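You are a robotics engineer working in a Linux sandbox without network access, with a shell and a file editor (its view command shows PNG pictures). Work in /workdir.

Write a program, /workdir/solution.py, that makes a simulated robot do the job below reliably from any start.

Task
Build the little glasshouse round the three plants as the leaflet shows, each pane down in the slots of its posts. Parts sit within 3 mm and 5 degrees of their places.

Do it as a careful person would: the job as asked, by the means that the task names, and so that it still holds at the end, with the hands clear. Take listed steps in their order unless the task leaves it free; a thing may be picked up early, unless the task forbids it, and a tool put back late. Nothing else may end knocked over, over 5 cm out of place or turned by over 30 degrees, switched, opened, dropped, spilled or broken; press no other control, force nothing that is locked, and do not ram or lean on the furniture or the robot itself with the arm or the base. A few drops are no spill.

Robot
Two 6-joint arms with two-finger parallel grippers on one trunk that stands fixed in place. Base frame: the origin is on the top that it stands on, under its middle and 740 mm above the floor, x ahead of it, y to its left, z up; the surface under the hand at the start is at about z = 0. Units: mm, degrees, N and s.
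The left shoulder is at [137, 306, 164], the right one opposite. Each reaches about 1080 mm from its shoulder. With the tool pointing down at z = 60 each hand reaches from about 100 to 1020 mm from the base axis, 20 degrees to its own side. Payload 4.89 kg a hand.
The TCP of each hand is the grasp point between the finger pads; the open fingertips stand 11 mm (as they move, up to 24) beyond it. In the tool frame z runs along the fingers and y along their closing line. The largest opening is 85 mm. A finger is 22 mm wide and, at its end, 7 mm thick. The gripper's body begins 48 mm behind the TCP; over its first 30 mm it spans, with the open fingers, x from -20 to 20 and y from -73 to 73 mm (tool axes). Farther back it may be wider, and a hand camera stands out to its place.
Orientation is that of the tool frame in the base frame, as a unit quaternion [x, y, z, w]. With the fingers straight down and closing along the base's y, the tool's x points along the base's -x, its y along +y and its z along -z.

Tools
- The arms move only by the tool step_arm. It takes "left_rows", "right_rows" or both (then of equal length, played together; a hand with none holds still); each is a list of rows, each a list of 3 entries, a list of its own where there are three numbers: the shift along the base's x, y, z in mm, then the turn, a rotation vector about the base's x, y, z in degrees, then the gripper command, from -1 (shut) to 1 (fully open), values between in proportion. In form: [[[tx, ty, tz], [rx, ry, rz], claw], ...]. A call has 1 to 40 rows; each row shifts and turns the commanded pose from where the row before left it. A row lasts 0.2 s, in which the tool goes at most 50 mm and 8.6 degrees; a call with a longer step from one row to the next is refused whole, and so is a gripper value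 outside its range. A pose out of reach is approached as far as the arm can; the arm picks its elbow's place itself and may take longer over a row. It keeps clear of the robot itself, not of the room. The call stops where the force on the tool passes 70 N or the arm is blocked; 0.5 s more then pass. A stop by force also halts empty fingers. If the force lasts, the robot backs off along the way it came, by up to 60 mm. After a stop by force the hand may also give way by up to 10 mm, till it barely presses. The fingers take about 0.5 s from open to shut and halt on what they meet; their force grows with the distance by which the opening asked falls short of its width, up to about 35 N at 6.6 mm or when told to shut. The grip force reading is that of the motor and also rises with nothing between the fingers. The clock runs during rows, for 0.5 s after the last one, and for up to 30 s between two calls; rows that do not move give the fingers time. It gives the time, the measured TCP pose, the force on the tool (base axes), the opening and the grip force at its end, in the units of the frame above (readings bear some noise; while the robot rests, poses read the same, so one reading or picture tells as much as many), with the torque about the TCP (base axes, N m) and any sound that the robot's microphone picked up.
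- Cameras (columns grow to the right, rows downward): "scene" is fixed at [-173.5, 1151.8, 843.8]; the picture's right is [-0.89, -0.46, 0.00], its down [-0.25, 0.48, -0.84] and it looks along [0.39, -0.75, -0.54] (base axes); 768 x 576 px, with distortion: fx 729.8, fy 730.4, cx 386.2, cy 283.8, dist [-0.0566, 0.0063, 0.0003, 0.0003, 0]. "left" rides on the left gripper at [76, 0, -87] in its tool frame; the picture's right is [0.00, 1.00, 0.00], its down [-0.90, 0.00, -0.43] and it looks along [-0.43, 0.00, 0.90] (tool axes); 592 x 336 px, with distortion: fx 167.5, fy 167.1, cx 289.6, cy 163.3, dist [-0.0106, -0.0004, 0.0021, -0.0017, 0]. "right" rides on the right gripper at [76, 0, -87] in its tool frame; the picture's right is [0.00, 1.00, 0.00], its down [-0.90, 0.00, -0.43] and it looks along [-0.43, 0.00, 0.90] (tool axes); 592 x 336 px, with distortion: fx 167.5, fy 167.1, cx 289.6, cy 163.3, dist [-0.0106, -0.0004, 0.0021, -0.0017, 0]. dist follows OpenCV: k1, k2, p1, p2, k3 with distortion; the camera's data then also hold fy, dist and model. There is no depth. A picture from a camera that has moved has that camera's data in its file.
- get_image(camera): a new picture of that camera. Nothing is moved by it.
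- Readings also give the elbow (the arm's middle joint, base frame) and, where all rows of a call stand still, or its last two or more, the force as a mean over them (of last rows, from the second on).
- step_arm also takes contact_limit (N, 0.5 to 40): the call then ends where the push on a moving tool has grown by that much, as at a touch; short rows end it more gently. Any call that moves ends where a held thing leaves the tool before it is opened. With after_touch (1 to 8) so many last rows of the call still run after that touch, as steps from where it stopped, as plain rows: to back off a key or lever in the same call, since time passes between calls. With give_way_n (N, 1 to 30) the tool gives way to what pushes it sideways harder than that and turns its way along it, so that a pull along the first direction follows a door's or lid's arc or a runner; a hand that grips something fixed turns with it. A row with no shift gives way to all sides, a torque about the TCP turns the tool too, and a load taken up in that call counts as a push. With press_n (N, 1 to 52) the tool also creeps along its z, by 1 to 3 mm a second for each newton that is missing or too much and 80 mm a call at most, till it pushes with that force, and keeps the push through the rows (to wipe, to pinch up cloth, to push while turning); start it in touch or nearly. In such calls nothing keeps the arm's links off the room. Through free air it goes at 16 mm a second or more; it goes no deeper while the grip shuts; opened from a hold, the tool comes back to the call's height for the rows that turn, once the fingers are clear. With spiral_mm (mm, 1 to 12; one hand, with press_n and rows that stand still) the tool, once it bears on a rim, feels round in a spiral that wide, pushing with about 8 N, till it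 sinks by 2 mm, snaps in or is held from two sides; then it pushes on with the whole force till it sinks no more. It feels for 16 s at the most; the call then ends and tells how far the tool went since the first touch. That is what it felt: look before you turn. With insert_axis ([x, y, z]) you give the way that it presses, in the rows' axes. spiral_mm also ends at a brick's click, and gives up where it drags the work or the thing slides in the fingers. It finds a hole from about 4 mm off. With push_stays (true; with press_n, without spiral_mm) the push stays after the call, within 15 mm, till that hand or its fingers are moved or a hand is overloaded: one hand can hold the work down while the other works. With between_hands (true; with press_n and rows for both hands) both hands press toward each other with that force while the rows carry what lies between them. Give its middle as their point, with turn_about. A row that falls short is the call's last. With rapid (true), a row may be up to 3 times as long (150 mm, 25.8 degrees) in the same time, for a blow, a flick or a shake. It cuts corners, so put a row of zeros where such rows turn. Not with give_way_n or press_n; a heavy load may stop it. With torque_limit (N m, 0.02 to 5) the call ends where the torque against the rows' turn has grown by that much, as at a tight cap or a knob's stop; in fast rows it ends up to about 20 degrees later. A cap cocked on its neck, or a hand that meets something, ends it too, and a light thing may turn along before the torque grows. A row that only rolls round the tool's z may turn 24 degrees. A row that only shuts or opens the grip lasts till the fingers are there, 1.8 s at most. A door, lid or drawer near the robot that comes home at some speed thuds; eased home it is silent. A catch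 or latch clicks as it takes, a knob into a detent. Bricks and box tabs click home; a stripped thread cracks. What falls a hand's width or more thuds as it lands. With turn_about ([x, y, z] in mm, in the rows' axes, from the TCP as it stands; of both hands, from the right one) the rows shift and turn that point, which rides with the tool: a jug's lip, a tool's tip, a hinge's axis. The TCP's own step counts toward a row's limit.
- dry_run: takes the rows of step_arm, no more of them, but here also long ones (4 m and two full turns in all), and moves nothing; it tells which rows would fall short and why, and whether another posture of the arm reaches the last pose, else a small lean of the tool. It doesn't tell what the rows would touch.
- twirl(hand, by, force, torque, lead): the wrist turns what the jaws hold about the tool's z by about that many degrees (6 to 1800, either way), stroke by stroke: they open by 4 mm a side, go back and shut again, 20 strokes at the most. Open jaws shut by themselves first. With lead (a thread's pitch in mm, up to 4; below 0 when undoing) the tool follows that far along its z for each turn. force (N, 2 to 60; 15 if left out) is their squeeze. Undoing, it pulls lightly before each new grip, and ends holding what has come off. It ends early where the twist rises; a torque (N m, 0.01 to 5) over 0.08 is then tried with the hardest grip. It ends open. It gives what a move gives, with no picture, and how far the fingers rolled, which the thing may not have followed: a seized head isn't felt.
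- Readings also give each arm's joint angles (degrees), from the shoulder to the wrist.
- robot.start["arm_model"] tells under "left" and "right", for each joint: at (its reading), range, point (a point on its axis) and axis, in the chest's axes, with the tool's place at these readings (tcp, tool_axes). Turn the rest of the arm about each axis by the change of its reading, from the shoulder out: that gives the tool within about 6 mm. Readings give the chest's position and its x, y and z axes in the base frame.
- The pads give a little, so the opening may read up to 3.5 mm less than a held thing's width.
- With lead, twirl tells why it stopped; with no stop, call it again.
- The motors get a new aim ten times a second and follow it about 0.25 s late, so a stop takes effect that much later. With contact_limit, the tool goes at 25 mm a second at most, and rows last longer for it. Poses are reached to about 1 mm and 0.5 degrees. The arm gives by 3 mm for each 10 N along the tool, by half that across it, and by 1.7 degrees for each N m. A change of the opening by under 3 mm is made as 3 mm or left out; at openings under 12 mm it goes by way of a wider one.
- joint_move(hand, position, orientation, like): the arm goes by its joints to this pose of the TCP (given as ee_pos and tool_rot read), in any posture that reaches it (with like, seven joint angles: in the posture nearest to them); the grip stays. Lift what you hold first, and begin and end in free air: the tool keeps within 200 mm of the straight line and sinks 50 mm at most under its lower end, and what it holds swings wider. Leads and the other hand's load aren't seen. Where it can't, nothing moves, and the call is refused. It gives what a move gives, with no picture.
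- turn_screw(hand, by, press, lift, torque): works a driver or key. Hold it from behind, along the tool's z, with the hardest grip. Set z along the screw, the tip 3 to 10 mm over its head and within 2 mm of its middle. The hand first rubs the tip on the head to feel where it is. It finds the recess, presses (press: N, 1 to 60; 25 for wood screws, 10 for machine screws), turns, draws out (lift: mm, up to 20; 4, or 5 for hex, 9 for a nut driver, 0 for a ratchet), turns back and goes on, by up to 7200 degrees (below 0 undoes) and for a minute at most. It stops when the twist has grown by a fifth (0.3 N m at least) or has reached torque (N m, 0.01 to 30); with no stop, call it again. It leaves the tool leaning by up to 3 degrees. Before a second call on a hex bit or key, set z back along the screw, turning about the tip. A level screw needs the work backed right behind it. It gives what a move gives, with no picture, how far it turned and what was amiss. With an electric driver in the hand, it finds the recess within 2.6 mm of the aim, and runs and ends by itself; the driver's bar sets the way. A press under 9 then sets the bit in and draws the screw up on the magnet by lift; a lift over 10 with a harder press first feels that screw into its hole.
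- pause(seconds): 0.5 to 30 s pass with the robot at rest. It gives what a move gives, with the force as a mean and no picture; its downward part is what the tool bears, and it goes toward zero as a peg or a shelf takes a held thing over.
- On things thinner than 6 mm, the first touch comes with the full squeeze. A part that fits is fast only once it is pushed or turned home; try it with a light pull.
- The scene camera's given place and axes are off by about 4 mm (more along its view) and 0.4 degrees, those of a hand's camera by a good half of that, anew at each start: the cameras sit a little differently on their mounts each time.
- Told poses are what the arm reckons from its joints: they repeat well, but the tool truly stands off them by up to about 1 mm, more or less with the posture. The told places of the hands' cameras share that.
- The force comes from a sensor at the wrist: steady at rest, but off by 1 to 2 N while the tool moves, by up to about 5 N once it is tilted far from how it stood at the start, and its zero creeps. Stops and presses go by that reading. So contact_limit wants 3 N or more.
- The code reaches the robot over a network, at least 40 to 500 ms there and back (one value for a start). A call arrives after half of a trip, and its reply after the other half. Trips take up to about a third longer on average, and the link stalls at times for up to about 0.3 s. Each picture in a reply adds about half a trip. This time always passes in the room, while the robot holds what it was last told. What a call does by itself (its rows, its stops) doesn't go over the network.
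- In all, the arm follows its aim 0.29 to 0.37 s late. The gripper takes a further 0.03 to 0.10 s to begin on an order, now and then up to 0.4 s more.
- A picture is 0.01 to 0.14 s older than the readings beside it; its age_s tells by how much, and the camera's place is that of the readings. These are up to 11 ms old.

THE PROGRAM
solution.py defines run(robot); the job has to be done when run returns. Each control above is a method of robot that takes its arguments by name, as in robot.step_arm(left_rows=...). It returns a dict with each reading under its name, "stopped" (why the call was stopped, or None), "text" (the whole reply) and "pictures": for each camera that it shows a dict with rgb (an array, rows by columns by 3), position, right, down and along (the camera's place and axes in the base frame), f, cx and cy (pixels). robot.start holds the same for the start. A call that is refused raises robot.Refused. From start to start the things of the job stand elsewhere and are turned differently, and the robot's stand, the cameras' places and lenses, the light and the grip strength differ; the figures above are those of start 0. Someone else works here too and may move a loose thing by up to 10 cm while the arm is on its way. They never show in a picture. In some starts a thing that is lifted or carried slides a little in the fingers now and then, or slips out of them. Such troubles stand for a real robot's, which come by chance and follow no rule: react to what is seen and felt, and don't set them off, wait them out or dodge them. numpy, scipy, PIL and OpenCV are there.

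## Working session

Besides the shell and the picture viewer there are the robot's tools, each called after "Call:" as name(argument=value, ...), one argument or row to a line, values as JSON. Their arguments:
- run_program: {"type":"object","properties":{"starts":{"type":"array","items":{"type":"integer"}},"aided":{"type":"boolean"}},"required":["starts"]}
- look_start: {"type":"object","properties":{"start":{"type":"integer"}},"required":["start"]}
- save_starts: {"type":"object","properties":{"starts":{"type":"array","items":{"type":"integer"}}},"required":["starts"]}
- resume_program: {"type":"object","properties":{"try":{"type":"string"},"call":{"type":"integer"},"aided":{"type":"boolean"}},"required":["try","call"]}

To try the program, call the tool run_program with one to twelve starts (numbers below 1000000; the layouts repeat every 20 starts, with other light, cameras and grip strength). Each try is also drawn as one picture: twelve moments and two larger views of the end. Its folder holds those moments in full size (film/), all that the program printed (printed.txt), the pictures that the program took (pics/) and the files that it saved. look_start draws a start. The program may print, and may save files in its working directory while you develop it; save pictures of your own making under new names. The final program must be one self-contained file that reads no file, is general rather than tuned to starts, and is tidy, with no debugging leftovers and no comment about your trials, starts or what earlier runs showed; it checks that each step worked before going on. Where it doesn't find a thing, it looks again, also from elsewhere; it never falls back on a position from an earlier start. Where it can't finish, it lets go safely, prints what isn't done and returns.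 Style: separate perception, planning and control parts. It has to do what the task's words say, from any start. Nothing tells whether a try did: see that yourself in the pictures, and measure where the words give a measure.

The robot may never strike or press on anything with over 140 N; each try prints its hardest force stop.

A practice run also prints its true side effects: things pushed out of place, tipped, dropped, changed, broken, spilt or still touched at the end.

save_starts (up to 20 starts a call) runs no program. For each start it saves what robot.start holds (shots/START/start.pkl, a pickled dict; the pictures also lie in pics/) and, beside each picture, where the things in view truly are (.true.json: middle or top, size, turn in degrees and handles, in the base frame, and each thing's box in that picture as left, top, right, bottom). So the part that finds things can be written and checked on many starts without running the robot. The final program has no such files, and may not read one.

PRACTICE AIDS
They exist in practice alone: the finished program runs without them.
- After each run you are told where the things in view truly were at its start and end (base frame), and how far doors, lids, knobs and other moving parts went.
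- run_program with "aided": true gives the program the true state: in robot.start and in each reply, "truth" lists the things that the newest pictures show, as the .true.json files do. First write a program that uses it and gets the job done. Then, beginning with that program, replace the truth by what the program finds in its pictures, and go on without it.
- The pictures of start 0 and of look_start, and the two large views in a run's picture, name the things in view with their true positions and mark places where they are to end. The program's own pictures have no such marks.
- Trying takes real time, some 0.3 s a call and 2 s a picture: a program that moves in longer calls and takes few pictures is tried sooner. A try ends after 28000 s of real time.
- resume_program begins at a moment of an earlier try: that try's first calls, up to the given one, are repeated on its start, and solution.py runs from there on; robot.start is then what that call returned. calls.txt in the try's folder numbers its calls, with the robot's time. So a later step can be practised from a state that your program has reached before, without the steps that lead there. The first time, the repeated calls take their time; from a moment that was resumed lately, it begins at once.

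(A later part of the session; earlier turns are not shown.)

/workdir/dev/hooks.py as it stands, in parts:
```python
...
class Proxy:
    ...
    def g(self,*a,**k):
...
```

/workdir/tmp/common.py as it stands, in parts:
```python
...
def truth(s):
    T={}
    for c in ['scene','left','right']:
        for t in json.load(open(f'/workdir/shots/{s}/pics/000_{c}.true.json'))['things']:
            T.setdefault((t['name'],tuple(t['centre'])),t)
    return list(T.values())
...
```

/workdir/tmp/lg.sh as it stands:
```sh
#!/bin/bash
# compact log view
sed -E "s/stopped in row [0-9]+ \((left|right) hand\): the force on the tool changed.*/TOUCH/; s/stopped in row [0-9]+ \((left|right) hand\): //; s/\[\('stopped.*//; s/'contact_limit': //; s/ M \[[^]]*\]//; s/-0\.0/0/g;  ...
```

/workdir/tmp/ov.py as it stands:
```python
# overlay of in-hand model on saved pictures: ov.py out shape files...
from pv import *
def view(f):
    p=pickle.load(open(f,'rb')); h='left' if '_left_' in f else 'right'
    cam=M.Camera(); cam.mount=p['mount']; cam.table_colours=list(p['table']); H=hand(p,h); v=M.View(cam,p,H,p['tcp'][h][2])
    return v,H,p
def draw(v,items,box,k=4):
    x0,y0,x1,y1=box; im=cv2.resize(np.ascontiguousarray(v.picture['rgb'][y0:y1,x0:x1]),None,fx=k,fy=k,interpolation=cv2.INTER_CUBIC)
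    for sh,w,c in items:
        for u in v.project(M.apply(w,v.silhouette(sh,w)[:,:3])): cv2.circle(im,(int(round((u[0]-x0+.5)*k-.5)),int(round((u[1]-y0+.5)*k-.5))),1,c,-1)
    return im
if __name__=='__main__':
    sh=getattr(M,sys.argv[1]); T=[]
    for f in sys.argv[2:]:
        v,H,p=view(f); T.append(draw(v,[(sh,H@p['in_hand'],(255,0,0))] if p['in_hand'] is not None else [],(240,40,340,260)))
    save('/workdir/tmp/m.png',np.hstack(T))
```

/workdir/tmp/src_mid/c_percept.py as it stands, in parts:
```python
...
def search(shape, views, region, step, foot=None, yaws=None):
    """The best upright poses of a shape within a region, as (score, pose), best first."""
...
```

Call:
run_program(
  starts=[113,114,116,117,118,102],
  aided=true,
)

```text
start 113: the program ran to its end; ended at 549 s after 352 calls; force stops 0; side effects: none; picture: runs/026_start113/film.png
truly, at the start (base frame, mm): slate plinth middle [352.0, 7.0, 12.0], turned 79.0 degrees; small maroon houseleek middle [533.0, -73.0, 31.0], turned 73.0 degrees; small red-tipped echeveria middle [528.0, 7.0, 29.0], turned -107.0 degrees; corner post middle [492.0, 235.0, 70.0], turned -89.0 degrees; corner post middle [494.0, 185.0, 70.0], turned -89.0 degrees; corner post middle [495.0, 135.0, 70.0], turned -89.0 degrees; corner post middle [496.0, 85.0, 70.0], turned -89.0 degrees; long pane middle [435.0, 267.0, 56.0], turned -89.0 degrees; long pane middle [395.0, 267.0, 56.0], turned -89.0 degrees; short pane middle [355.0, 266.0, 56.0], turned -89.0 degrees; short pane middle [315.0, 266.0, 56.0], turned -89.0 degrees; eaves frame middle [260.0, -277.0, 8.0], turned 150.0 degrees; gabled roof middle [494.0, -256.0, 39.0], turned -86.0 degrees; glasshouse leaflet middle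 [686.0, -80.0, 133.0], turned -90.0 degrees; potted yellow-green haworthia middle [732.0, 330.0, 39.0], turned -81.0 degrees; potted ball-shaped echeveria middle [717.0, 425.0, 42.0], turned -88.0 degrees
truly, at the end (base frame, mm): slate plinth middle [352.0, 7.0, 12.0], turned 79.0 degrees; small maroon houseleek middle [342.0, -45.0, 37.0], turned 22.0 degrees; small spiky haworthia middle [352.0, 8.0, 39.0], turned 75.0 degrees; small red-tipped echeveria middle [361.0, 58.0, 35.0], turned 172.0 degrees; corner post middle [389.0, -87.0, 69.0], turned -11.0 degrees; corner post middle [315.0, 101.0, 69.0], turned -101.0 degrees; corner post middle [281.0, -66.0, 69.0], turned -11.0 degrees; corner post middle [422.0, 79.0, 69.0], turned -101.0 degrees; long pane middle [435.0, 267.0, 56.0], turned -89.0 degrees; long pane middle [395.0, 267.0, 56.0], turned -89.0 degrees; short pane middle [355.0, 266.0, 56.0], turned -89.0 degrees; short pane middle [315.0, 266.0, 56.0], turned -89.0 degrees; eaves frame middle [260.0, -277.0, 8.0], turned 150.0 degrees; gabled roof middle [494.0, -256.0, 39.0], turned -86.0 degrees; corner post holder middle [495.0, 160.0, 11.0], turned -89.0 degrees; glasshouse leaflet middle [686.0, -80.0, 133.0], turned -90.0 degrees
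Setback: injected drop.
Setback: the yellow pot lies on its side.
Setback: injected drop.
The glasshouse is built.

start 114: the program ran to its end; ended at 727 s after 478 calls; force stops 0; side effects: none; picture: runs/026_start114/film.png
truly, at the start (base frame, mm): slate plinth middle [320.0, 113.0, 12.0], turned 85.0 degrees; small maroon houseleek middle [533.0, 15.0, 31.0], turned -3.0 degrees; small spiky haworthia middle [486.0, 195.0, 33.0], turned -118.0 degrees; small red-tipped echeveria middle [497.0, 111.0, 29.0], turned 68.0 degrees; corner post middle [519.0, 472.0, 70.0], turned -103.0 degrees; corner post middle [508.0, 423.0, 70.0], turned -103.0 degrees; corner post middle [497.0, 375.0, 70.0], turned -103.0 degrees; corner post middle [485.0, 326.0, 70.0], turned -103.0 degrees; long pane middle [339.0, 408.0, 56.0], turned -63.0 degrees; long pane middle [303.0, 389.0, 56.0], turned -63.0 degrees; short pane middle [268.0, 371.0, 56.0], turned -63.0 degrees; short pane middle [232.0, 353.0, 56.0], turned -63.0 degrees; eaves frame middle [245.0, -172.0, 8.0], turned -154.0 degrees; gabled roof middle [459.0, -139.0, 39.0], turned -92.0 degrees; corner post holder middle [502.0, 399.0, 11.0], turned -103.0 degrees; pane holder middle [284.0, 379.0, 11.0], turned -63.0 degrees
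truly, at the end (base frame, mm): slate plinth middle [320.0, 113.0, 12.0], turned 85.0 degrees; small maroon houseleek middle [315.0, 61.0, 37.0], turned -8.0 degrees; small spiky haworthia middle [319.0, 114.0, 39.0], turned 54.0 degrees; small red-tipped echeveria middle [324.0, 166.0, 35.0], turned 143.0 degrees; corner post middle [368.0, 24.0, 69.0], turned 175.0 degrees; corner post middle [381.0, 193.0, 69.0], turned -4.0 degrees; corner post middle [272.0, 202.0, 69.0], turned 176.0 degrees; corner post middle [258.0, 33.0, 69.0], turned 176.0 degrees; long pane middle [339.0, 408.0, 56.0], turned -63.0 degrees; long pane middle [303.0, 389.0, 56.0], turned -63.0 degrees; short pane middle [268.0, 371.0, 56.0], turned -63.0 degrees; short pane middle [232.0, 353.0, 56.0], turned -63.0 degrees; eaves frame middle [245.0, -172.0, 8.0], turned -154.0 degrees; gabled roof middle [459.0, -139.0, 39.0], turned -92.0 degrees; pane holder middle [284.0, 379.0, 11.0], turned -63.0 degrees; glasshouse leaflet middle [686.0, 20.0, 133.0], turned -90.0 degrees
Setback: injected drop.
Setback: the blue pot lies on its side.
Setback: injected drop.
Setback: a part has slipped out of the fingers.
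Setback: a part has slipped out of the fingers.
The glasshouse is built.

start 116: the program ran to its end; ended at 1169 s after 583 calls; force stops 0; side effects: none; picture: runs/026_start116/film.png
truly, at the start (base frame, mm): slate plinth middle [193.0, 52.0, 12.0], turned 80.0 degrees; small maroon houseleek middle [406.0, 153.0, 31.0], turned -65.0 degrees; small spiky haworthia middle [399.0, 28.0, 33.0], turned -163.0 degrees; small red-tipped echeveria middle [576.0, 271.0, 29.0], turned -52.0 degrees; corner post middle [385.0, 377.0, 70.0], turned -87.0 degrees; corner post middle [388.0, 327.0, 70.0], turned -87.0 degrees; corner post middle [391.0, 277.0, 70.0], turned -87.0 degrees; corner post middle [393.0, 227.0, 70.0], turned -87.0 degrees; long pane middle [319.0, 315.0, 56.0], turned -93.0 degrees; long pane middle [279.0, 317.0, 56.0], turned -93.0 degrees; short pane middle [239.0, 318.0, 56.0], turned -93.0 degrees; short pane middle [199.0, 320.0, 56.0], turned -93.0 degrees; eaves frame middle [195.0, -234.0, 8.0], turned 60.0 degrees; gabled roof middle [447.0, -186.0, 39.0], turned -94.0 degrees; glasshouse leaflet middle [636.0, -30.0, 133.0], turned -90.0 degrees; corner post holder middle [389.0, 302.0, 11.0], turned -87.0 degrees
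truly, at the end (base frame, mm): slate plinth middle [193.0, 52.0, 12.0], turned 80.0 degrees; small maroon houseleek middle [184.0, 1.0, 37.0], turned 105.0 degrees; small spiky haworthia middle [194.0, 52.0, 39.0], turned 137.0 degrees; small red-tipped echeveria middle [202.0, 103.0, 35.0], turned 122.0 degrees; corner post middle [154.0, 145.0, 69.0], turned -100.0 degrees; corner post middle [229.0, 201.0, 10.0], turned -97.0 degrees; corner post middle [124.0, -22.0, 69.0], turned -10.0 degrees; corner post middle [232.0, -42.0, 69.0], turned -100.0 degrees; long pane middle [319.0, 315.0, 56.0], turned -93.0 degrees; long pane middle [279.0, 317.0, 56.0], turned -93.0 degrees; short pane middle [239.0, 318.0, 56.0], turned -93.0 degrees; short pane middle [199.0, 320.0, 56.0], turned -93.0 degrees; eaves frame middle [195.0, -234.0, 8.0], turned 60.0 degrees; gabled roof middle [447.0, -186.0, 39.0], turned -94.0 degrees; pane holder middle [257.0, 318.0, 11.0], turned -93.0 degrees; corner post holder middle [390.0, 302.0, 11.0], turned -87.0 degrees
Setback: injected drop.
Setback: the blue pot lies on its side.
Setback: injected drop.
Setback: neither arm can move the corner post.
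Setback: neither arm can move the corner post.
Setback: neither arm can move the corner post.
Setback: neither arm can move the corner post.
Setback: neither arm can move the corner post.
Setback: neither arm can move the corner post.
Setback: neither arm can move the corner post.
Setback: neither arm can move the corner post.
Setback: neither arm can move the corner post.
Setback: neither arm can move the corner post.
Setback: neither arm can move the corner post.
Setback: neither arm can move the corner post.
Stopped, because there were too many setbacks.
Not done: corner post, long pane, long pane, short pane, short pane, eaves frame, roof.

start 117: the program ran to its end; ended at 807 s after 699 calls; force stops 0; side effects: none; picture: runs/026_start117/film.png
truly, at the start (base frame, mm): slate plinth middle [316.0, -69.0, 12.0], turned 82.0 degrees; small maroon houseleek middle [530.0, -118.0, 31.0], turned 12.0 degrees; small spiky haworthia middle [453.0, 115.0, 33.0], turned 156.0 degrees; small red-tipped echeveria middle [591.0, 257.0, 29.0], turned -150.0 degrees; corner post middle [487.0, 346.0, 70.0], turned -95.0 degrees; corner post middle [483.0, 296.0, 70.0], turned -95.0 degrees; corner post middle [478.0, 246.0, 70.0], turned -95.0 degrees; corner post middle [474.0, 197.0, 70.0], turned -95.0 degrees; long pane middle [303.0, 225.0, 56.0], turned -58.0 degrees; long pane middle [269.0, 204.0, 56.0], turned -58.0 degrees; short pane middle [234.0, 183.0, 56.0], turned -58.0 degrees; short pane middle [200.0, 162.0, 56.0], turned -58.0 degrees; eaves frame middle [302.0, -321.0, 8.0], turned -104.0 degrees; gabled roof middle [502.0, -290.0, 39.0], turned -88.0 degrees; glasshouse leaflet middle [686.0, -80.0, 133.0], turned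 -90.0 degrees; potted yellow-green haworthia middle [732.0, 330.0, 39.0], turned -81.0 degrees
truly, at the end (base frame, mm): slate plinth middle [316.0, -69.0, 12.0], turned 82.0 degrees; small maroon houseleek middle [309.0, -121.0, 37.0], turned -115.0 degrees; small spiky haworthia middle [292.0, 437.0, 21.0], turned -30.0 degrees; small red-tipped echeveria middle [591.0, 257.0, 29.0], turned -150.0 degrees; corner post middle [487.0, 346.0, 70.0], turned -95.0 degrees; corner post middle [483.0, 296.0, 70.0], turned -95.0 degrees; corner post middle [478.0, 246.0, 70.0], turned -95.0 degrees; corner post middle [474.0, 197.0, 70.0], turned -95.0 degrees; long pane middle [303.0, 225.0, 56.0], turned -58.0 degrees; long pane middle [269.0, 204.0, 56.0], turned -58.0 degrees; short pane middle [234.0, 183.0, 56.0], turned -58.0 degrees; short pane middle [200.0, 162.0, 56.0], turned -58.0 degrees; eaves frame middle [302.0, -321.0, 8.0], turned -104.0 degrees; gabled roof middle [502.0, -290.0, 39.0], turned -88.0 degrees; glasshouse leaflet middle [686.0, -80.0, 133.0], turned -90.0 degrees; pane holder middle [250.0, 193.0, 11.0], turned -58.0 degrees
Setback: injected drop.
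Setback: the yellow pot lies on its side.
Setback: a part has slipped out of the fingers.
Setback: neither arm can move the yellow pot.
Setback: neither arm can move the yellow pot.
Setback: neither arm can move the yellow pot.
Setback: neither arm can move the yellow pot.
Setback: neither arm can move the yellow pot.
Setback: neither arm can move the yellow pot.
Setback: neither arm can move the yellow pot.
Setback: neither arm can move the yellow pot.
Setback: neither arm can move the yellow pot.
Stopped, because there were too many setbacks.
Not done: yellow pot, blue pot, corner post, corner post, corner post, corner post, long pane, long pane, short pane, short pane, eaves frame, roof.

start 118: the program ran to its end; ended at 657 s after 428 calls; force stops 0; side effects: none; picture: runs/026_start118/film.png
truly, at the start (base frame, mm): slate plinth middle [260.0, -123.0, 12.0], turned -33.0 degrees; small maroon houseleek middle [451.0, -78.0, 31.0], turned -6.0 degrees; small spiky haworthia middle [340.0, 394.0, 33.0], turned -148.0 degrees; small red-tipped echeveria middle [314.0, 52.0, 29.0], turned 70.0 degrees; corner post middle [517.0, 211.0, 70.0], turned -106.0 degrees; corner post middle [503.0, 163.0, 70.0], turned -106.0 degrees; corner post middle [490.0, 115.0, 70.0], turned -106.0 degrees; corner post middle [476.0, 67.0, 70.0], turned -106.0 degrees; long pane middle [331.0, 227.0, 56.0], turned -75.0 degrees; long pane middle [292.0, 217.0, 56.0], turned -75.0 degrees; short pane middle [253.0, 207.0, 56.0], turned -75.0 degrees; short pane middle [214.0, 197.0, 56.0], turned -75.0 degrees; eaves frame middle [255.0, -434.0, 8.0], turned 104.0 degrees; gabled roof middle [504.0, -284.0, 39.0], turned -88.0 degrees; corner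 post holder middle [496.0, 139.0, 11.0], turned -106.0 degrees; potted yellow-green haworthia middle [732.0, 280.0, 39.0], turned -81.0 degrees
truly, at the end (base frame, mm): slate plinth middle [260.0, -123.0, 12.0], turned -33.0 degrees; small maroon houseleek middle [217.0, -94.0, 37.0], turned 51.0 degrees; small spiky haworthia middle [260.0, -123.0, 39.0], turned -102.0 degrees; small red-tipped echeveria middle [303.0, -152.0, 35.0], turned -53.0 degrees; corner post middle [361.0, -124.0, 69.0], turned -33.0 degrees; corner post middle [159.0, -122.0, 69.0], turned -123.0 degrees; corner post middle [301.0, -216.0, 69.0], turned -123.0 degrees; corner post middle [219.0, -30.0, 69.0], turned 147.0 degrees; long pane middle [331.0, 227.0, 56.0], turned -75.0 degrees; long pane middle [292.0, 217.0, 56.0], turned -75.0 degrees; short pane middle [253.0, 207.0, 56.0], turned -75.0 degrees; short pane middle [214.0, 197.0, 56.0], turned -75.0 degrees; eaves frame middle [255.0, -434.0, 8.0], turned 104.0 degrees; gabled roof middle [504.0, -284.0, 39.0], turned -88.0 degrees; pane holder middle [270.0, 211.0, 11.0], turned -75.0 degrees; corner post holder middle [496.0, 138.0, 11.0], turned -106.0 degrees
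Setback: injected drop.
Setback: the white pot has moved.
Setback: injected drop.
Setback: the corner post is not where it was.
Setback: the corner post has moved.
The glasshouse is built.

start 102: the program ran to its end; ended at 538 s after 346 calls; force stops 0; side effects: none; picture: runs/026_start102/film.png
truly, at the start (base frame, mm): slate plinth middle [347.0, 50.0, 12.0], turned -90.0 degrees; small spiky haworthia middle [470.0, -18.0, 33.0], turned 131.0 degrees; small red-tipped echeveria middle [530.0, 419.0, 29.0], turned -133.0 degrees; corner post middle [477.0, 342.0, 70.0], turned -95.0 degrees; corner post middle [473.0, 292.0, 70.0], turned -95.0 degrees; corner post middle [469.0, 242.0, 70.0], turned -95.0 degrees; corner post middle [465.0, 192.0, 70.0], turned -95.0 degrees; long pane middle [362.0, 275.0, 56.0], turned -122.0 degrees; long pane middle [328.0, 296.0, 56.0], turned -122.0 degrees; short pane middle [294.0, 317.0, 56.0], turned -122.0 degrees; short pane middle [261.0, 338.0, 56.0], turned -122.0 degrees; eaves frame middle [173.0, -186.0, 8.0], turned 147.0 degrees; gabled roof middle [476.0, -309.0, 39.0], turned -83.0 degrees; glasshouse leaflet middle [664.0, 61.0, 133.0], turned -91.0 degrees; corner post holder middle [471.0, 267.0, 11.0], turned -95.0 degrees; potted ball-shaped echeveria middle [717.0, 475.0, 42.0], turned -88.0 degrees
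truly, at the end (base frame, mm): slate plinth middle [347.0, 50.0, 12.0], turned -90.0 degrees; small maroon houseleek middle [347.0, 101.0, 37.0], turned -117.0 degrees; small spiky haworthia middle [347.0, 50.0, 39.0], turned -146.0 degrees; small red-tipped echeveria middle [347.0, -2.0, 35.0], turned -103.0 degrees; corner post middle [292.0, 135.0, 69.0], turned -90.0 degrees; corner post middle [292.0, -35.0, 69.0], turned -180.0 degrees; corner post middle [402.0, -35.0, 69.0], turned 0.0 degrees; corner post middle [402.0, 135.0, 69.0], turned -90.0 degrees; long pane middle [362.0, 275.0, 56.0], turned -122.0 degrees; long pane middle [328.0, 296.0, 56.0], turned -122.0 degrees; short pane middle [294.0, 317.0, 56.0], turned -122.0 degrees; short pane middle [261.0, 338.0, 56.0], turned -122.0 degrees; eaves frame middle [173.0, -186.0, 8.0], turned 147.0 degrees; gabled roof middle [476.0, -309.0, 39.0], turned -83.0 degrees; glasshouse leaflet middle [664.0, 61.0, 133.0], turned -91.0 degrees; corner post holder middle [470.0, 267.0, 11.0], turned -94.0 degrees
Setback: injected drop.
Setback: the yellow pot lies on its side.
Setback: injected drop.
The glasshouse is built.
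```

```bash
cd /workdir && tmp/lg.sh 026_start114 190 | grep -v "fit\|plinth\|dry" | sed -n '/STEP 6/,$p' | head -70; echo; tmp/lg.sh 026_start117 190 | grep -v "fit\|plinth\|dry" | sed -n '/STEP 1/,$p' | head -40
```

```text
STEP 6 corner post left t 429.9
  sight moved 7.2 err [-2.2 0.9 2.2]
  sight moved 6.5 err [-0.1 -0.3 -2.0]
  INJECT
  SETBACK injected drop
STEP 6 corner post left t 457.4
  survey [('roof' [458 -136 0 89]) ('eave' [244 -170 0 26]) ('long' [338 406 6 117]) ('long' [302 388 6 117]) ('shor' [266 372 6 118]) ('shor' [230 354 6 118]) ('corn_L' [382 279 0 171])] le
  WAY left corner post lies [382 279 0 171] grip [-40 0 25 180] 0 -> lies [470 100 0 -90]
  sight moved 2.8 err [-0.8 0.9 -0.1 'tilt' 90]
  took [422 271 50 -8] gap 20.0 elbow err 6
    call l t 508.9 {8.0} [470.3 140.3 25.3] F [-0.6 0 1.0] gap 20.0 TOUCH
  WAY left corner post lies [470 100 0 -90] grip [45 0 26 0] 40 -> up [490 100 0 0]
  sight moved 2.4 err [-1.5 0.7 0.6 'tilt' 90]
  took [470 57 51 -89] gap 20.0 elbow err 6
    call l t 534.3 {} [470.3 56.2 176.3] F [1.1 -1.2 -0.8] gap 0.0 the held thing left the tool; the commanded pose is now the  
  SETBACK a part has slipped out of the fingers
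STEP 6 corner post left t 536.9
  survey [('roof' [458 -136 0 89]) ('eave' [244 -170 0 26]) ('long' [338 406 6 117]) ('long' [302 388 6 117]) ('shor' [266 372 6 115]) ('shor' [230 354 6 118]) ('corn_L' [454 72 0 87])] leaf
  WAY left corner post lies [454 72 0 87] grip [45 0 26 0] 40 -> up [490 100 0 0]
  sight moved 2.7 err [-0.1 1.3 -0.1 'tilt' 90]
    call l t 580.4 {} [455.9 116.3 50.9] F [-0.8 1.0 -0.2] gap 0.0 the held thing left the tool; the commanded pose is now the  
  SETBACK a part has slipped out of the fingers
STEP 6 corner post left t 583.2
  survey [('roof' [458 -136 0 89]) ('eave' [244 -170 0 26]) ('long' [338 406 6 117]) ('long' [302 388 6 117]) ('shor' [266 372 6 118]) ('shor' [230 354 6 118]) ('corn_L' [454 72 0 -89])] lea
  WAY left corner post lies [454 72 0 -89] grip [0 0 25 0] 0 -> lies [470 100 0 -90]
  sight moved 2.4 err [-0.9 1.6 -0.1 'tilt' 90]
  took [454 74 50 -91] gap 20.0 elbow err 6
    call l t 637.1 {8.0} [470.1 100.1 25.5] F [0 -0.3 -0.2] gap 20.0 TOUCH
  WAY left corner post lies [470 100 0 -90] grip [45 0 26 0] 40 -> up [490 100 0 0]
  sight moved 2.5 err [-1.1 0 0.2 'tilt' 90]
  took [469 53 51 -90] gap 20.0 elbow err 5
    call l t 669.6 {8.0} [474.1 100.2 108.5] F [3.4 -3.1 -1.8] gap 20.0 TOUCH
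  sight moved 3.9 err [-0.9 1.8 1.8]
  sight moved 2.0 err [-0.3 1.4 0.6]
  AIM corner post err [-1.3 0.4 -0.3] 0.4 tilt 0 in_hand [0.3 0.5 -100.4 0 0 -0.1]
    call l t 708.3 {8.0} [381.0 193.5 121.9] F [0 0.5 -1.3] gap 20.0 TOUCH
  AIM corner post err [-0.5 -0.2 -0.6] 1.0 tilt 1 in_hand [-0.2 0.4 -100.2 0 0 -0.2]
    call l t 720.7 {8.0} [381.6 193.5 106.9] F [0.3 -0.3 0.2] gap 20.0 TOUCH
  DONE corner post true [0 1.2 0] 1.0 tilt 0
END t 726.8 cpu 65 pictures 79 elbow -448.0

STEP 1 yellow pot left t 101.3
  sight moved 3.7 err [-1.1 2.0 0]
  sight moved 1.9 err [0 0.4 0]
  INJECT
  SETBACK injected drop
STEP 1 yellow pot left t 147.0
  survey [('roof' [502 -290 0 92]) ('eave' [302 -320 0 76]) ('yell' [466 118 0 0]) ('blue' [592 256 0 0]) ('long' [268 202 6 122]) ('long' [302 224 6 120]) ('shor' [202 164 6 121]) ('shor' [
  SETBACK the yellow pot lies on its side
STEP 1 yellow pot left t 181.3
  WAY left yellow pot lies [468 120 0 22] grip [15 -7 36 0] 25 -> lies [310 480 0 45]
  sight moved 9.2 err [-9.8 -2.7 0 'tilt' 82]
  took [480 116 60 16] gap 43.5 elbow err 6
    call l t 209.3 {7} [325.4 486.0 35.5] F [1.5 -0.4 -0.2] gap 43.5 TOUCH
  WAY left yellow pot lies [310 480 0 45] grip [16 0 26 0] 40 -> up [490 480 0 45]
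  sight moved 9.6 err [-7.0 -7.7 0 'tilt' 82]
  took [315 496 52 48] gap 43.3 elbow err 5
    call l t 234.0 {} [315.1 404.1 85.1] F [0.1 -0.5 -0.2] gap 38.8 the held thing left the tool; the commanded pose is now the  
  SETBACK a part has slipped out of the fingers
STEP 1 yellow pot left t 236.9
  survey [('roof' [502 -290 0 92]) ('eave' [302 -320 0 76]) ('yell_L' [298 459 0 -116]) ('blue' [592 256 0 0]) ('long' [302 224 6 120]) ('long' [268 204 6 120]) ('shor' [202 164 6 121]) ('sh
  CHANGE ARMS
  SETBACK neither arm can move the yellow pot
STEP 1 yellow pot right t 307.6
  CHANGE ARMS
  survey [('roof' [502 -288 0 92]) ('eave' [302 -320 0 76]) ('yell_L' [298 459 0 -109]) ('blue' [592 256 0 0]) ('long' [268 202 6 122]) ('long' [302 224 6 120]) ('shor' [202 164 6 121]) ('sh
  CHANGE ARMS
  SETBACK neither arm can move the yellow pot
STEP 1 yellow pot right t 373.8
  CHANGE ARMS
  survey [('roof' [502 -288 0 92]) ('eave' [302 -320 0 76]) ('yell_L' [298 456 0 -116]) ('blue' [594 256 0 0]) ('long' [302 224 6 122]) ('long' [268 204 6 120]) ('shor' [202 164 6 121]) ('sh
  CHANGE ARMS
  SETBACK neither arm can move the yellow pot
STEP 1 yellow pot right t 436.5
  CHANGE ARMS
  survey [('roof' [502 -290 0 92]) ('eave' [302 -320 0 76]) ('yell_L' [298 459 0 -109]) ('blue' [592 256 0 0]) ('long' [268 202 6 122]) ('long' [302 224 6 120]) ('shor' [202 164 6 121]) ('sh
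  CHANGE ARMS
  SETBACK neither arm can move the yellow pot
STEP 1 yellow pot right t 498.1
  CHANGE ARMS
  survey [('roof' [502 -290 0 92]) ('eave' [302 -322 0 76]) ('yell_L' [298 456 0 -109]) ('blue' [592 254 0 0]) ('long' [302 224 6 120]) ('long' [268 202 6 120]) ('shor' [202 164 6 121]) ('sh
```

```bash
cd /workdir && tmp/lg.sh 026_start117 230 | sed -n '/t 236.9/,/t 307.6/p' | cut -c1-200 | awk '{k=$0; gsub(/[0-9.]+/,"",k); c[k]++; if(c[k]<4) print}' ; tmp/lg.sh 026_start117 230 | sed -n '/t 236.9/,/t 307.6/p' | wc -l; echo; tmp/lg.sh 026_start116 400 | grep -v "fit\|plinth\|sight\|call\|AIM" | sed -n '/INJECT/,$p' | sed -n '12,45p' | cut -c1-330; cat tmp/t27.py
```

```text
STEP 1 yellow pot left t 236.9
  survey [('roof' [502 -290 0 92]) ('eave' [302 -320 0 76]) ('yell_L' [298 459 0 -116]) ('blue' [592 256 0 0]) ('long' [302 224 6 120]) ('long' [268 204 6 120]) ('shor' [202 164 6 121]) ('shor' [236 1
    dry 19 [('left hand would fall short' "row 8 9 (row 8: the arm would meet the robot's body; short by 96.0 mm and 16.0 degrees; another posture of the arm reaches the last pose)")]
    dry 20 [('left hand would fall short' "row 8 9 (row 8: the arm would meet the robot's body; short by 96.0 mm and 16.0 degrees; another posture of the arm reaches the last pose)")]
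    dry 20 [('left hand would fall short' "row 8 9 (row 8: the arm would meet the robot's body; short by 96.0 mm and 16.0 degrees; another posture of the arm reaches the last pose)")]
    dry 19 [('left hand would fall short' "row 8 (row 8: the arm would meet the robot's body; short by 21.0 mm and 0.0 degrees; another posture of the arm reaches the last pose)")]
    dry 19 [('left hand would fall short' "row 19 (row 19: the arm would meet the robot's body; short by 43.0 mm and 5.0 degrees; no clear posture reaches the last pose from here; it does with ")]
    dry 19 [('left hand would fall short' "row 8 19 (row 8: the arm would meet the robot's body; short by 21.0 mm and 0.0 degrees; no clear posture reaches the last pose from here; it does wit")]
    dry 19 [('left hand would fall short' "row 19 (row 19: the arm would meet the robot's body; short by 93.0 mm and 10.0 degrees; no clear posture reaches the last pose from here; it does with")]
    dry 18 [('left hand would fall short' 'row 16 18 (row 16: joint 6 at its end (1 is at the shoulder); short by 15.0 mm and 6.0 degrees; no clear posture reaches the last pose from here; it ')]
    dry 19 [('left hand would fall short' "row 8 19 (row 8: the arm would meet the robot's body; short by 21.0 mm and 0.0 degrees; no clear posture reaches the last pose from here; it does wit")]
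    dry 19 [('left hand would fall short' "row 18 19 (row 18: the arm would meet the robot's body; short by 11.0 mm and 1.0 degrees; no clear posture reaches the last pose from here; it does w")]
    dry 18 [('left hand would fall short' 'row 16 17 18 (row 16: joint 6 at its end (1 is at the shoulder); short by 15.0 mm and 6.0 degrees; no clear posture reaches the last pose from here;')]
    dry 19 [('left hand would fall short' "row 8 17 18 19 (row 8: the arm would meet the robot's body; short by 21.0 mm and 0.0 degrees; no clear posture reaches the last pose from here; it ")]
    dry 18 [('left hand would fall short' "row 16 17 18 (row 16: the arm would meet the robot's body; short by 19.0 mm and 9.0 degrees; no clear posture reaches the last pose from here; it do")]
    dry 20 [('left hand would fall short' "row 7 8 9 10 (row 7: the arm would meet the robot's body; short by 48.0 mm and 5.0 degrees; another posture of the arm reaches the last pose)")]
    dry 19 [('left hand would fall short' "row 8 17 18 19 (row 8: the arm would meet the robot's body; short by 21.0 mm and 0.0 degrees; no clear posture reaches the last pose from here; it ")]
    dry 19 [('left hand would fall short' "row 8 (row 8: the arm would meet the robot's body; short by 21.0 mm and 0.0 degrees; no clear posture reaches the last pose from here; it does with th")]
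    dry 19 [('left hand would fall short' "row 19 (row 19: the arm would meet the robot's body; short by 80.0 mm and 8.0 degrees; no clear posture reaches the last pose from here; it does with ")]
    dry 18 [('left hand would fall short' "row 18 (row 18: the arm would meet the robot's body; short by 17.0 mm and 2.0 degrees; no clear posture reaches the last pose from here; it does with ")]
    dry 17 [('left hand would fall short' "row 8 (row 8: the arm would meet the robot's body; short by 21.0 mm and 0.0 degrees; another posture of the arm reaches the last pose)")]
    dry 17 [('left hand would fall short' "row 8 (row 8: the arm would meet the robot's body; short by 21.0 mm and 0.0 degrees; another posture of the arm reaches the last pose)")]
    dry 17 [('left hand would fall short' "row 7 8 9 10 17 (row 7: the arm would meet the robot's body; short by 48.0 mm and 5.0 degrees; another posture of the arm reaches the last pose)")]
    dry 17 [('left hand would fall short' "row 7 8 9 10 17 (row 7: the arm would meet the robot's body; short by 48.0 mm and 5.0 degrees; another posture of the arm reaches the last pose)")]
    dry 17 [('left hand would fall short' "row 7 8 9 10 17 (row 7: the arm would meet the robot's body; short by 48.0 mm and 5.0 degrees; another posture of the arm reaches the last pose)")]
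  CHANGE ARMS
  cal right [1.6 2.3 5.0 0.1 -0.1 -0.1] plinth [316 -69 0 82] err [0 -0.1 0.2]
  plinth x True [0 -0.3 0] err [0.2 -0.1 0.2]
  SETBACK neither arm can move the yellow pot
STEP 1 yellow pot right t 307.6
46

STEP 4 corner post left t 349.0
  DONE corner post true [-0.8 0.3 0] 0.0 tilt 0
STEP 5 corner post left t 394.2
  INJECT
  SETBACK injected drop
STEP 5 corner post left t 425.1
  survey [('roof' [446 -184 0 86]) ('eave' [194 -234 0 59]) ('long' [280 316 6 87]) ('long' [320 316 6 87]) ('shor' [202 320 6 87]) ('shor' [242 318 6 87]) ('corn_L' [229 201 0 175]) ('corn' [384 378 7 8])] leaflet [535 -30 0 0] wall -545.0
  DONE corner post true [-0.2 -0.4 0] 0.0 tilt 0
STEP 6 corner post left t 495.8
  CHANGE ARMS
  SETBACK neither arm can move the corner post
STEP 6 corner post right t 539.0
  CHANGE ARMS
  survey [('roof' [446 -186 0 86]) ('eave' [196 -232 0 59]) ('long' [320 316 6 87]) ('long' [280 316 6 87]) ('shor' [202 320 6 87]) ('shor' [242 318 6 87]) ('corn_L' [229 201 0 175])] leaflet [535 -30 0 0] wall -545.0
  CHANGE ARMS
  SETBACK neither arm can move the corner post
STEP 6 corner post right t 601.4
  CHANGE ARMS
  survey [('roof' [446 -184 0 86]) ('eave' [196 -232 0 59]) ('long' [280 316 6 87]) ('long' [320 314 6 87]) ('shor' [202 320 6 87]) ('shor' [242 320 6 87]) ('corn_L' [229 201 0 175])] leaflet [535 -30 0 0] wall -545.0
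  CHANGE ARMS
  SETBACK neither arm can move the corner post
STEP 6 corner post right t 660.2
  CHANGE ARMS
  survey [('roof' [446 -186 0 86]) ('eave' [196 -232 0 59]) ('long' [320 316 6 87]) ('long' [280 316 6 87]) ('shor' [202 320 6 87]) ('shor' [242 320 6 87]) ('corn_L' [229 201 0 175])] leaflet [535 -30 0 0] wall -545.0
  CHANGE ARMS
  SETBACK neither arm can move the corner post
STEP 6 corner post right t 717.1
  CHANGE ARMS
  survey [('roof' [446 -184 0 86]) ('eave' [196 -232 0 59]) ('long' [280 316 6 87]) ('long' [320 316 6 87]) ('shor' [202 320 6 87]) ('shor' [242 318 6 87]) ('corn_L' [229 201 0 175])] leaflet [535 -30 0 0] wall -545.0
  CHANGE ARMS
  SETBACK neither arm can move the corner post
STEP 6 corner post right t 773.3
  CHANGE ARMS
  survey [('roof' [446 -186 0 86]) ('eave' [194 -234 0 59]) ('long' [320 316 6 87]) ('long' [280 316 6 87]) ('shor' [202 320 6 87]) ('shor' [242 318 6 87]) ('corn_L' [229 201 0 175])] leaflet [535 -30 0 0] wall -545.0
exec(open('t25.py').read().split("R=M.Reach(1)")[0])
R=M.Reach(1)
for s,k,P in ((14,0,M.pose(550,33,0,-130)),(16,6,M.pose(247,183,0,-177)),(13,1,M.pose(260,276,0,-123))):
    S=scene(s,k if s!=13 else 0)
    if s==14: S.leaflet=M.pose(590,20)
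    if s==16:
        S=scene(s,3); S.loose=[i for i in S.loose if i.part is not M.CORNER_POST]
        for st in M.STEPS[3:7]:
            if M.distance(S.plinth@st.place,M.pose(262,126))>20: S.steps.remove(st)
    part=M.STEPS[k].part; S.loose=[i for i in S.loose if i.part is not part]; it=M.Item(part,P,True); O=S.obstacles(); S.loose.append(it)
    for R in (M.Reach(1),M.Reach(-1)):
        t0=time.time()
        print(s,R.side,[int(max(-99,M.room_for(R,it.pose@g,part.opening,O))) for g in it.form.grips],[[(int(w[0,3]),int(w[1,3]),int(M.yaw_of(w))) for w in M.spare_spots(R,it.form,g,O)][:4] for g in it.form.righting_grips],len(list(M.ways_aside(R,S,[it]))),'%.1fs'%(time.time()-t0))
```

```bash
cd /workdir && cat tmp/t25.py | head -30; cat tmp/pv.py; ls shots | tr '\n' ' '
```

```text
from ov import *
import importlib.util
sp=importlib.util.spec_from_file_location('V','/workdir/tmp/solution_v1.py'); V=importlib.util.module_from_spec(sp); sys.modules['V']=V; sp.loader.exec_module(V)
rng=np.random.default_rng(0); e=[]
for k in range(300):
    s=rng.choice([-1,1]); h=M.pose(rng.uniform(220,680),rng.uniform(-400,500),rng.uniform(20,400),rng.uniform(-180,180))
    a,b=M.Reach(s),V.Reach(s); e.append([abs(a.elbow_y(h)-b.elbow_y(h)),np.abs(a.cruise(h)-b.cruise(h)).max(),abs(a.heading(h)-b.heading(h))])
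print(np.max(e,axis=0))
def scene(s,k):
    T=truth(s); S=M.Scene(); pl=named(T,'plinth')[0]; S.plinth=M.pose(*pl['centre'][:2],0,pl['yaw'])
    lf=named(T,'leaflet'); S.leaflet=M.pose(lf[0]['centre'][0]-98,lf[0]['centre'][1]) if lf else M.pose(589,-80)
    for t in T:
        n=t['name']; P=M.pose(*t['centre'][:2],t['foot_top_z'][0],t['yaw'])
        for key,p in (('maroon',M.POTS[0]),('spiky',M.POTS[1]),('red-tip',M.POTS[2]),('corner post',M.CORNER_POST),('long pane',M.LONG_WALL),('short pane',M.SHORT_WALL),('eaves',M.EAVES_FRAME),('roof',M.GABLED_ROOF)):
            if key in n and 'holder' not in n: S.loose.append(M.Item(p,P))
    S.stands=[M.apply(M.at_height(i.pose,0),i.part.stand) for i in S.loose if i.part.stand is not None]
    for st in M.STEPS[:k]:
        S.steps.remove(st); S.loose.remove(next(i for i in S.loose if i.part is st.part))
    return S
R=M.Reach(1)
for s in [s for s in range(20) if len(named(truth(s),'corner post'))==4 and len(named(truth(s),'small'))==3]:
    out=[]; t0=time.time()
    for k in (0,6):
        S=scene(s,k); old=S.due_items()[0]; S.loose.remove(old); O=S.obstacles(); res=''
        while len(res)<8:
            it=M.Item(old.part,M.pose(*old.pose[:2,3]+rng.normal(0,60,2),0,rng.uniform(0,360)),True)
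            if M.level_gap(it.top(),O)<1: continue
            S.loose.append(it); w=next(M.ways_aside(R,S,[it]),None); S.loose.remove(it)
            if w is None: res+='-'
            elif not w.aside.lies: res+='S'
import sys,time,types; sys.path.insert(0,'/workdir/tmp')
from common import *
M=types.ModuleType('M'); sys.modules['M']=M
exec(compile(''.join(open(f).read() for f in sorted(glob.glob('/workdir/src/[a-z]_*.py'))),'main','exec'),M.__dict__)
def hand(p,h='left'):
    H=np.eye(4); H[:3,:3]=p['tcp'][h][1]@np.diag([-1,1,-1]); H[:3,3]=p['tcp'][h][0]; return H
def views(cam,P,h='left'): 
    for p in P: M.View(cam,p,hand(p,h),p['tcp'][h][2])
    return [M.View(cam,p,hand(p,h),p['tcp'][h][2]) for p in P]
def err(T,t,per,off=(0,0)):
    return np.r_[T[:2,3]-t['centre'][:2]-off,M.wrap(M.yaw_of(T)-t['yaw'],per) if per else 0]
0 1 10 11 12 13 14 15 16 17 18 19 2 3 4 5 6 7 8 9 
```

```bash
cd /workdir/tmp && cat common.py | head -30; cat > t31.py <<'EOF'
from pv import *
import re
# layouts from the logs of full runs
L={}
for f in sorted(glob.glob('/workdir/runs/0*/log.txt')):
    s=int(re.search(r'start(\d+)',f).group(1))%20
    m=re.search(r"survey (\[.*\]) leaflet (\[[^]]*\])",open(f).read())
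    if m: L[s]=m.group(2)
for s in range(20):
    T=truth(s); g=lambda k:[t for t in T if k in t['name']]
    f=lambda t:'%d,%d,%d'%(*t['centre'][:2],t['yaw'])
    posts=[t for t in g('corner post') if 'holder' not in t['name']]; panes=[t for t in g('pane') if 'holder' not in t['name']]
    print(s,'pl',*map(f,g('plinth')),'| hold',*map(f,g('post holder')),'| rack',*map(f,g('pane holder')),'| fr',*map(f,g('eaves')),'| rf',*map(f,g('roof')),'| pots',*['%d,%d'%tuple(t['centre'][:2]) for t in g('small')],'| lf',*map(f,g('leaflet')),L.get(s))
EOF
python t31.py
```

```text
import pickle, json, numpy as np, cv2
def load(s): return pickle.load(open(f'/workdir/shots/{s}/start.pkl','rb'))
def truth(s):
    T={}
    for c in ['scene','left','right']:
        for t in json.load(open(f'/workdir/shots/{s}/pics/000_{c}.true.json'))['things']:
            T.setdefault((t['name'],tuple(t['centre'])),t)
    return list(T.values())
def proj(p,P):
    P=np.asarray(P,float); d=P-np.asarray(p['position'])
    z=d@np.asarray(p['along']); x=d@np.asarray(p['right'])/z; y=d@np.asarray(p['down'])/z
    k1,k2,p1,p2,k3=p['dist']; r=x*x+y*y; q=1+r*(k1+r*(k2+r*k3))
    u=x*q+2*p1*x*y+p2*(r+2*x*x); v=y*q+p1*(r+2*y*y)+2*p2*x*y
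    return np.stack([p['f']*u+p['cx'],p['fy']*v+p['cy']],-1)
def rz(a):
    a=np.radians(a); return np.array([[np.cos(a),-np.sin(a),0],[np.sin(a),np.cos(a),0],[0,0,1]])
def ortho(p,c,yaw,z,hx,hy,res,grid=10):
    u,v=np.meshgrid(np.arange(-hx,hx,res),np.arange(hy,-hy,-res))
    P=np.stack([u,v,u*0],-1)@rz(yaw).T+np.array([c[0],c[1],z])
    q=proj(p,P).astype(np.float32)
    im=cv2.remap(p['rgb'],q[...,0],q[...,1],cv2.INTER_CUBIC)
    if grid:
        for g in np.arange(-(hx//grid)*grid,hx,grid):
            x=int(round((g+hx)/res)); cv2.line(im,(x,0),(x,8),(255,0,0),1); cv2.putText(im,'%d'%g,(x-10,20),0,0.35,(255,0,0),1)
            for k in np.arange(-(hy//grid)*grid,hy,grid):
                y=int(round((hy-k)/res)); cv2.circle(im,(x,y),1,(255,0,0),-1)
        for k in np.arange(-(hy//grid)*grid,hy,grid):
            y=int(round((hy-k)/res)); cv2.putText(im,'%d'%k,(0,y+4),0,0.35,(255,0,0),1)
    return im
def pk(f):
0 pl 213,101,-67 | hold 499,376,-90 | rack | fr 248,-245,46 | rf 496,-188,-94 | pots 422,75 516,135 492,219 | lf 687,1,-90 [590, -5, 0, 0]
1 pl 296,-24,-93 | hold 475,160,-90 | rack | fr 234,-320,-111 | rf 442,-307,-87 | pots 129,-116 463,-59 580,98 | lf 631,-184,-90 [530, -190, 0, 0]
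2 pl 347,50,-90 | hold 471,267,-95 | rack | fr 173,-186,147 | rf 476,-309,-83 | pots 197,92 470,-18 530,419 | lf [565, 60, 0, 0]
3 pl 351,5,-94 | hold | rack | fr 257,-241,170 | rf 496,-254,-91 | pots 507,30 620,227 527,-55 | lf 686,-80,-90 [585, -80, 0, 0]
4 pl 274,-60,-124 | hold 505,278,-91 | rack | fr 260,-330,138 | rf 498,-292,-86 | pots 454,-130 489,-6 469,95 | lf 683,-173,-90 [585.0, -180.0]
5 pl 235,95,42 | hold 497,350,-90 | rack 380,352,-90 | fr 184,-183,155 | rf 502,-157,-91 | pots 501,99 461,204 610,271 | lf [585, 10, 0, 0]
6 pl 369,21,-97 | hold | rack | fr 291,-263,-162 | rf 498,-271,-91 | pots 523,-96 529,62 | lf 686,-80,-90 [585, -85, 0, 0]
7 pl 239,46,6 | hold | rack | fr 171,-222,173 | rf 486,-165,-105 | pots 557,189 511,356 445,3 | lf [585.0, -75.0]
8 pl 273,70,-98 | hold 503,320,-83 | rack | fr 132,-197,-57 | rf 428,-204,-70 | pots 491,-47 446,73 416,-9 | lf 636,-30,-90 [535, -25, 0, -2]
9 pl 252,-41,-90 | hold | rack | fr 228,-273,79 | rf 445,-306,-86 | pots 429,-118 466,-50 495,243 | lf 636,-130,-90 [540, -135, 0, 0]
10 pl 231,15,-172 | hold 540,268,-97 | rack | fr 221,-213,104 | rf 491,-254,-92 | pots 489,-89 393,139 391,-47 | lf 682,-84,-89 [585.0, -85.0]
11 pl 348,7,-95 | hold | rack | fr 269,-279,-29 | rf 496,-284,-88 | pots 494,-130 197,52 477,-47 | lf [590.0, -85.0]
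12 pl 280,-1,172 | hold 446,243,-71 | rack | fr 127,-233,-174 | rf 478,-309,-93 | pots 545,-112 455,56 540,-2 | lf 686,-80,-90 [590, -80, 0, 0]
13 pl 352,7,79 | hold | rack | fr 260,-277,150 | rf 494,-256,-86 | pots 533,-73 132,100 528,7 | lf [585, -85, 0, 0]
14 pl 320,113,85 | hold 502,399,-103 | rack | fr 245,-172,-154 | rf 459,-139,-92 | pots 533,15 486,195 497,111 | lf [590, 20, 0, 0]
15 pl 238,92,61 | hold 497,350,-90 | rack | fr 203,-238,-147 | rf 502,-195,-92 | pots 402,174 591,355 452,94 | lf 685,25,-90 [590.0, 20.0]
16 pl 193,52,80 | hold | rack | fr 195,-234,60 | rf 447,-186,-94 | pots 406,153 399,28 576,271 | lf 636,-30,-90 [535, -30, 0, 0]
17 pl 316,-69,82 | hold | rack | fr 302,-321,-104 | rf 502,-290,-88 | pots 530,-118 453,115 591,257 | lf 686,-80,-90 [590, -80, 0, 0]
18 pl 260,-123,-33 | hold 497,139,-106 | rack | fr 255,-434,104 | rf 504,-284,-88 | pots 451,-78 340,394 314,52 | lf [590, -130, 0, 0]
19 pl 320,-44,-92 | hold 563,211,-84 | rack | fr 234,-337,126 | rf 480,-310,-94 | pots 499,-104 152,208 454,15 | lf [585, -135, 0, 0]
```

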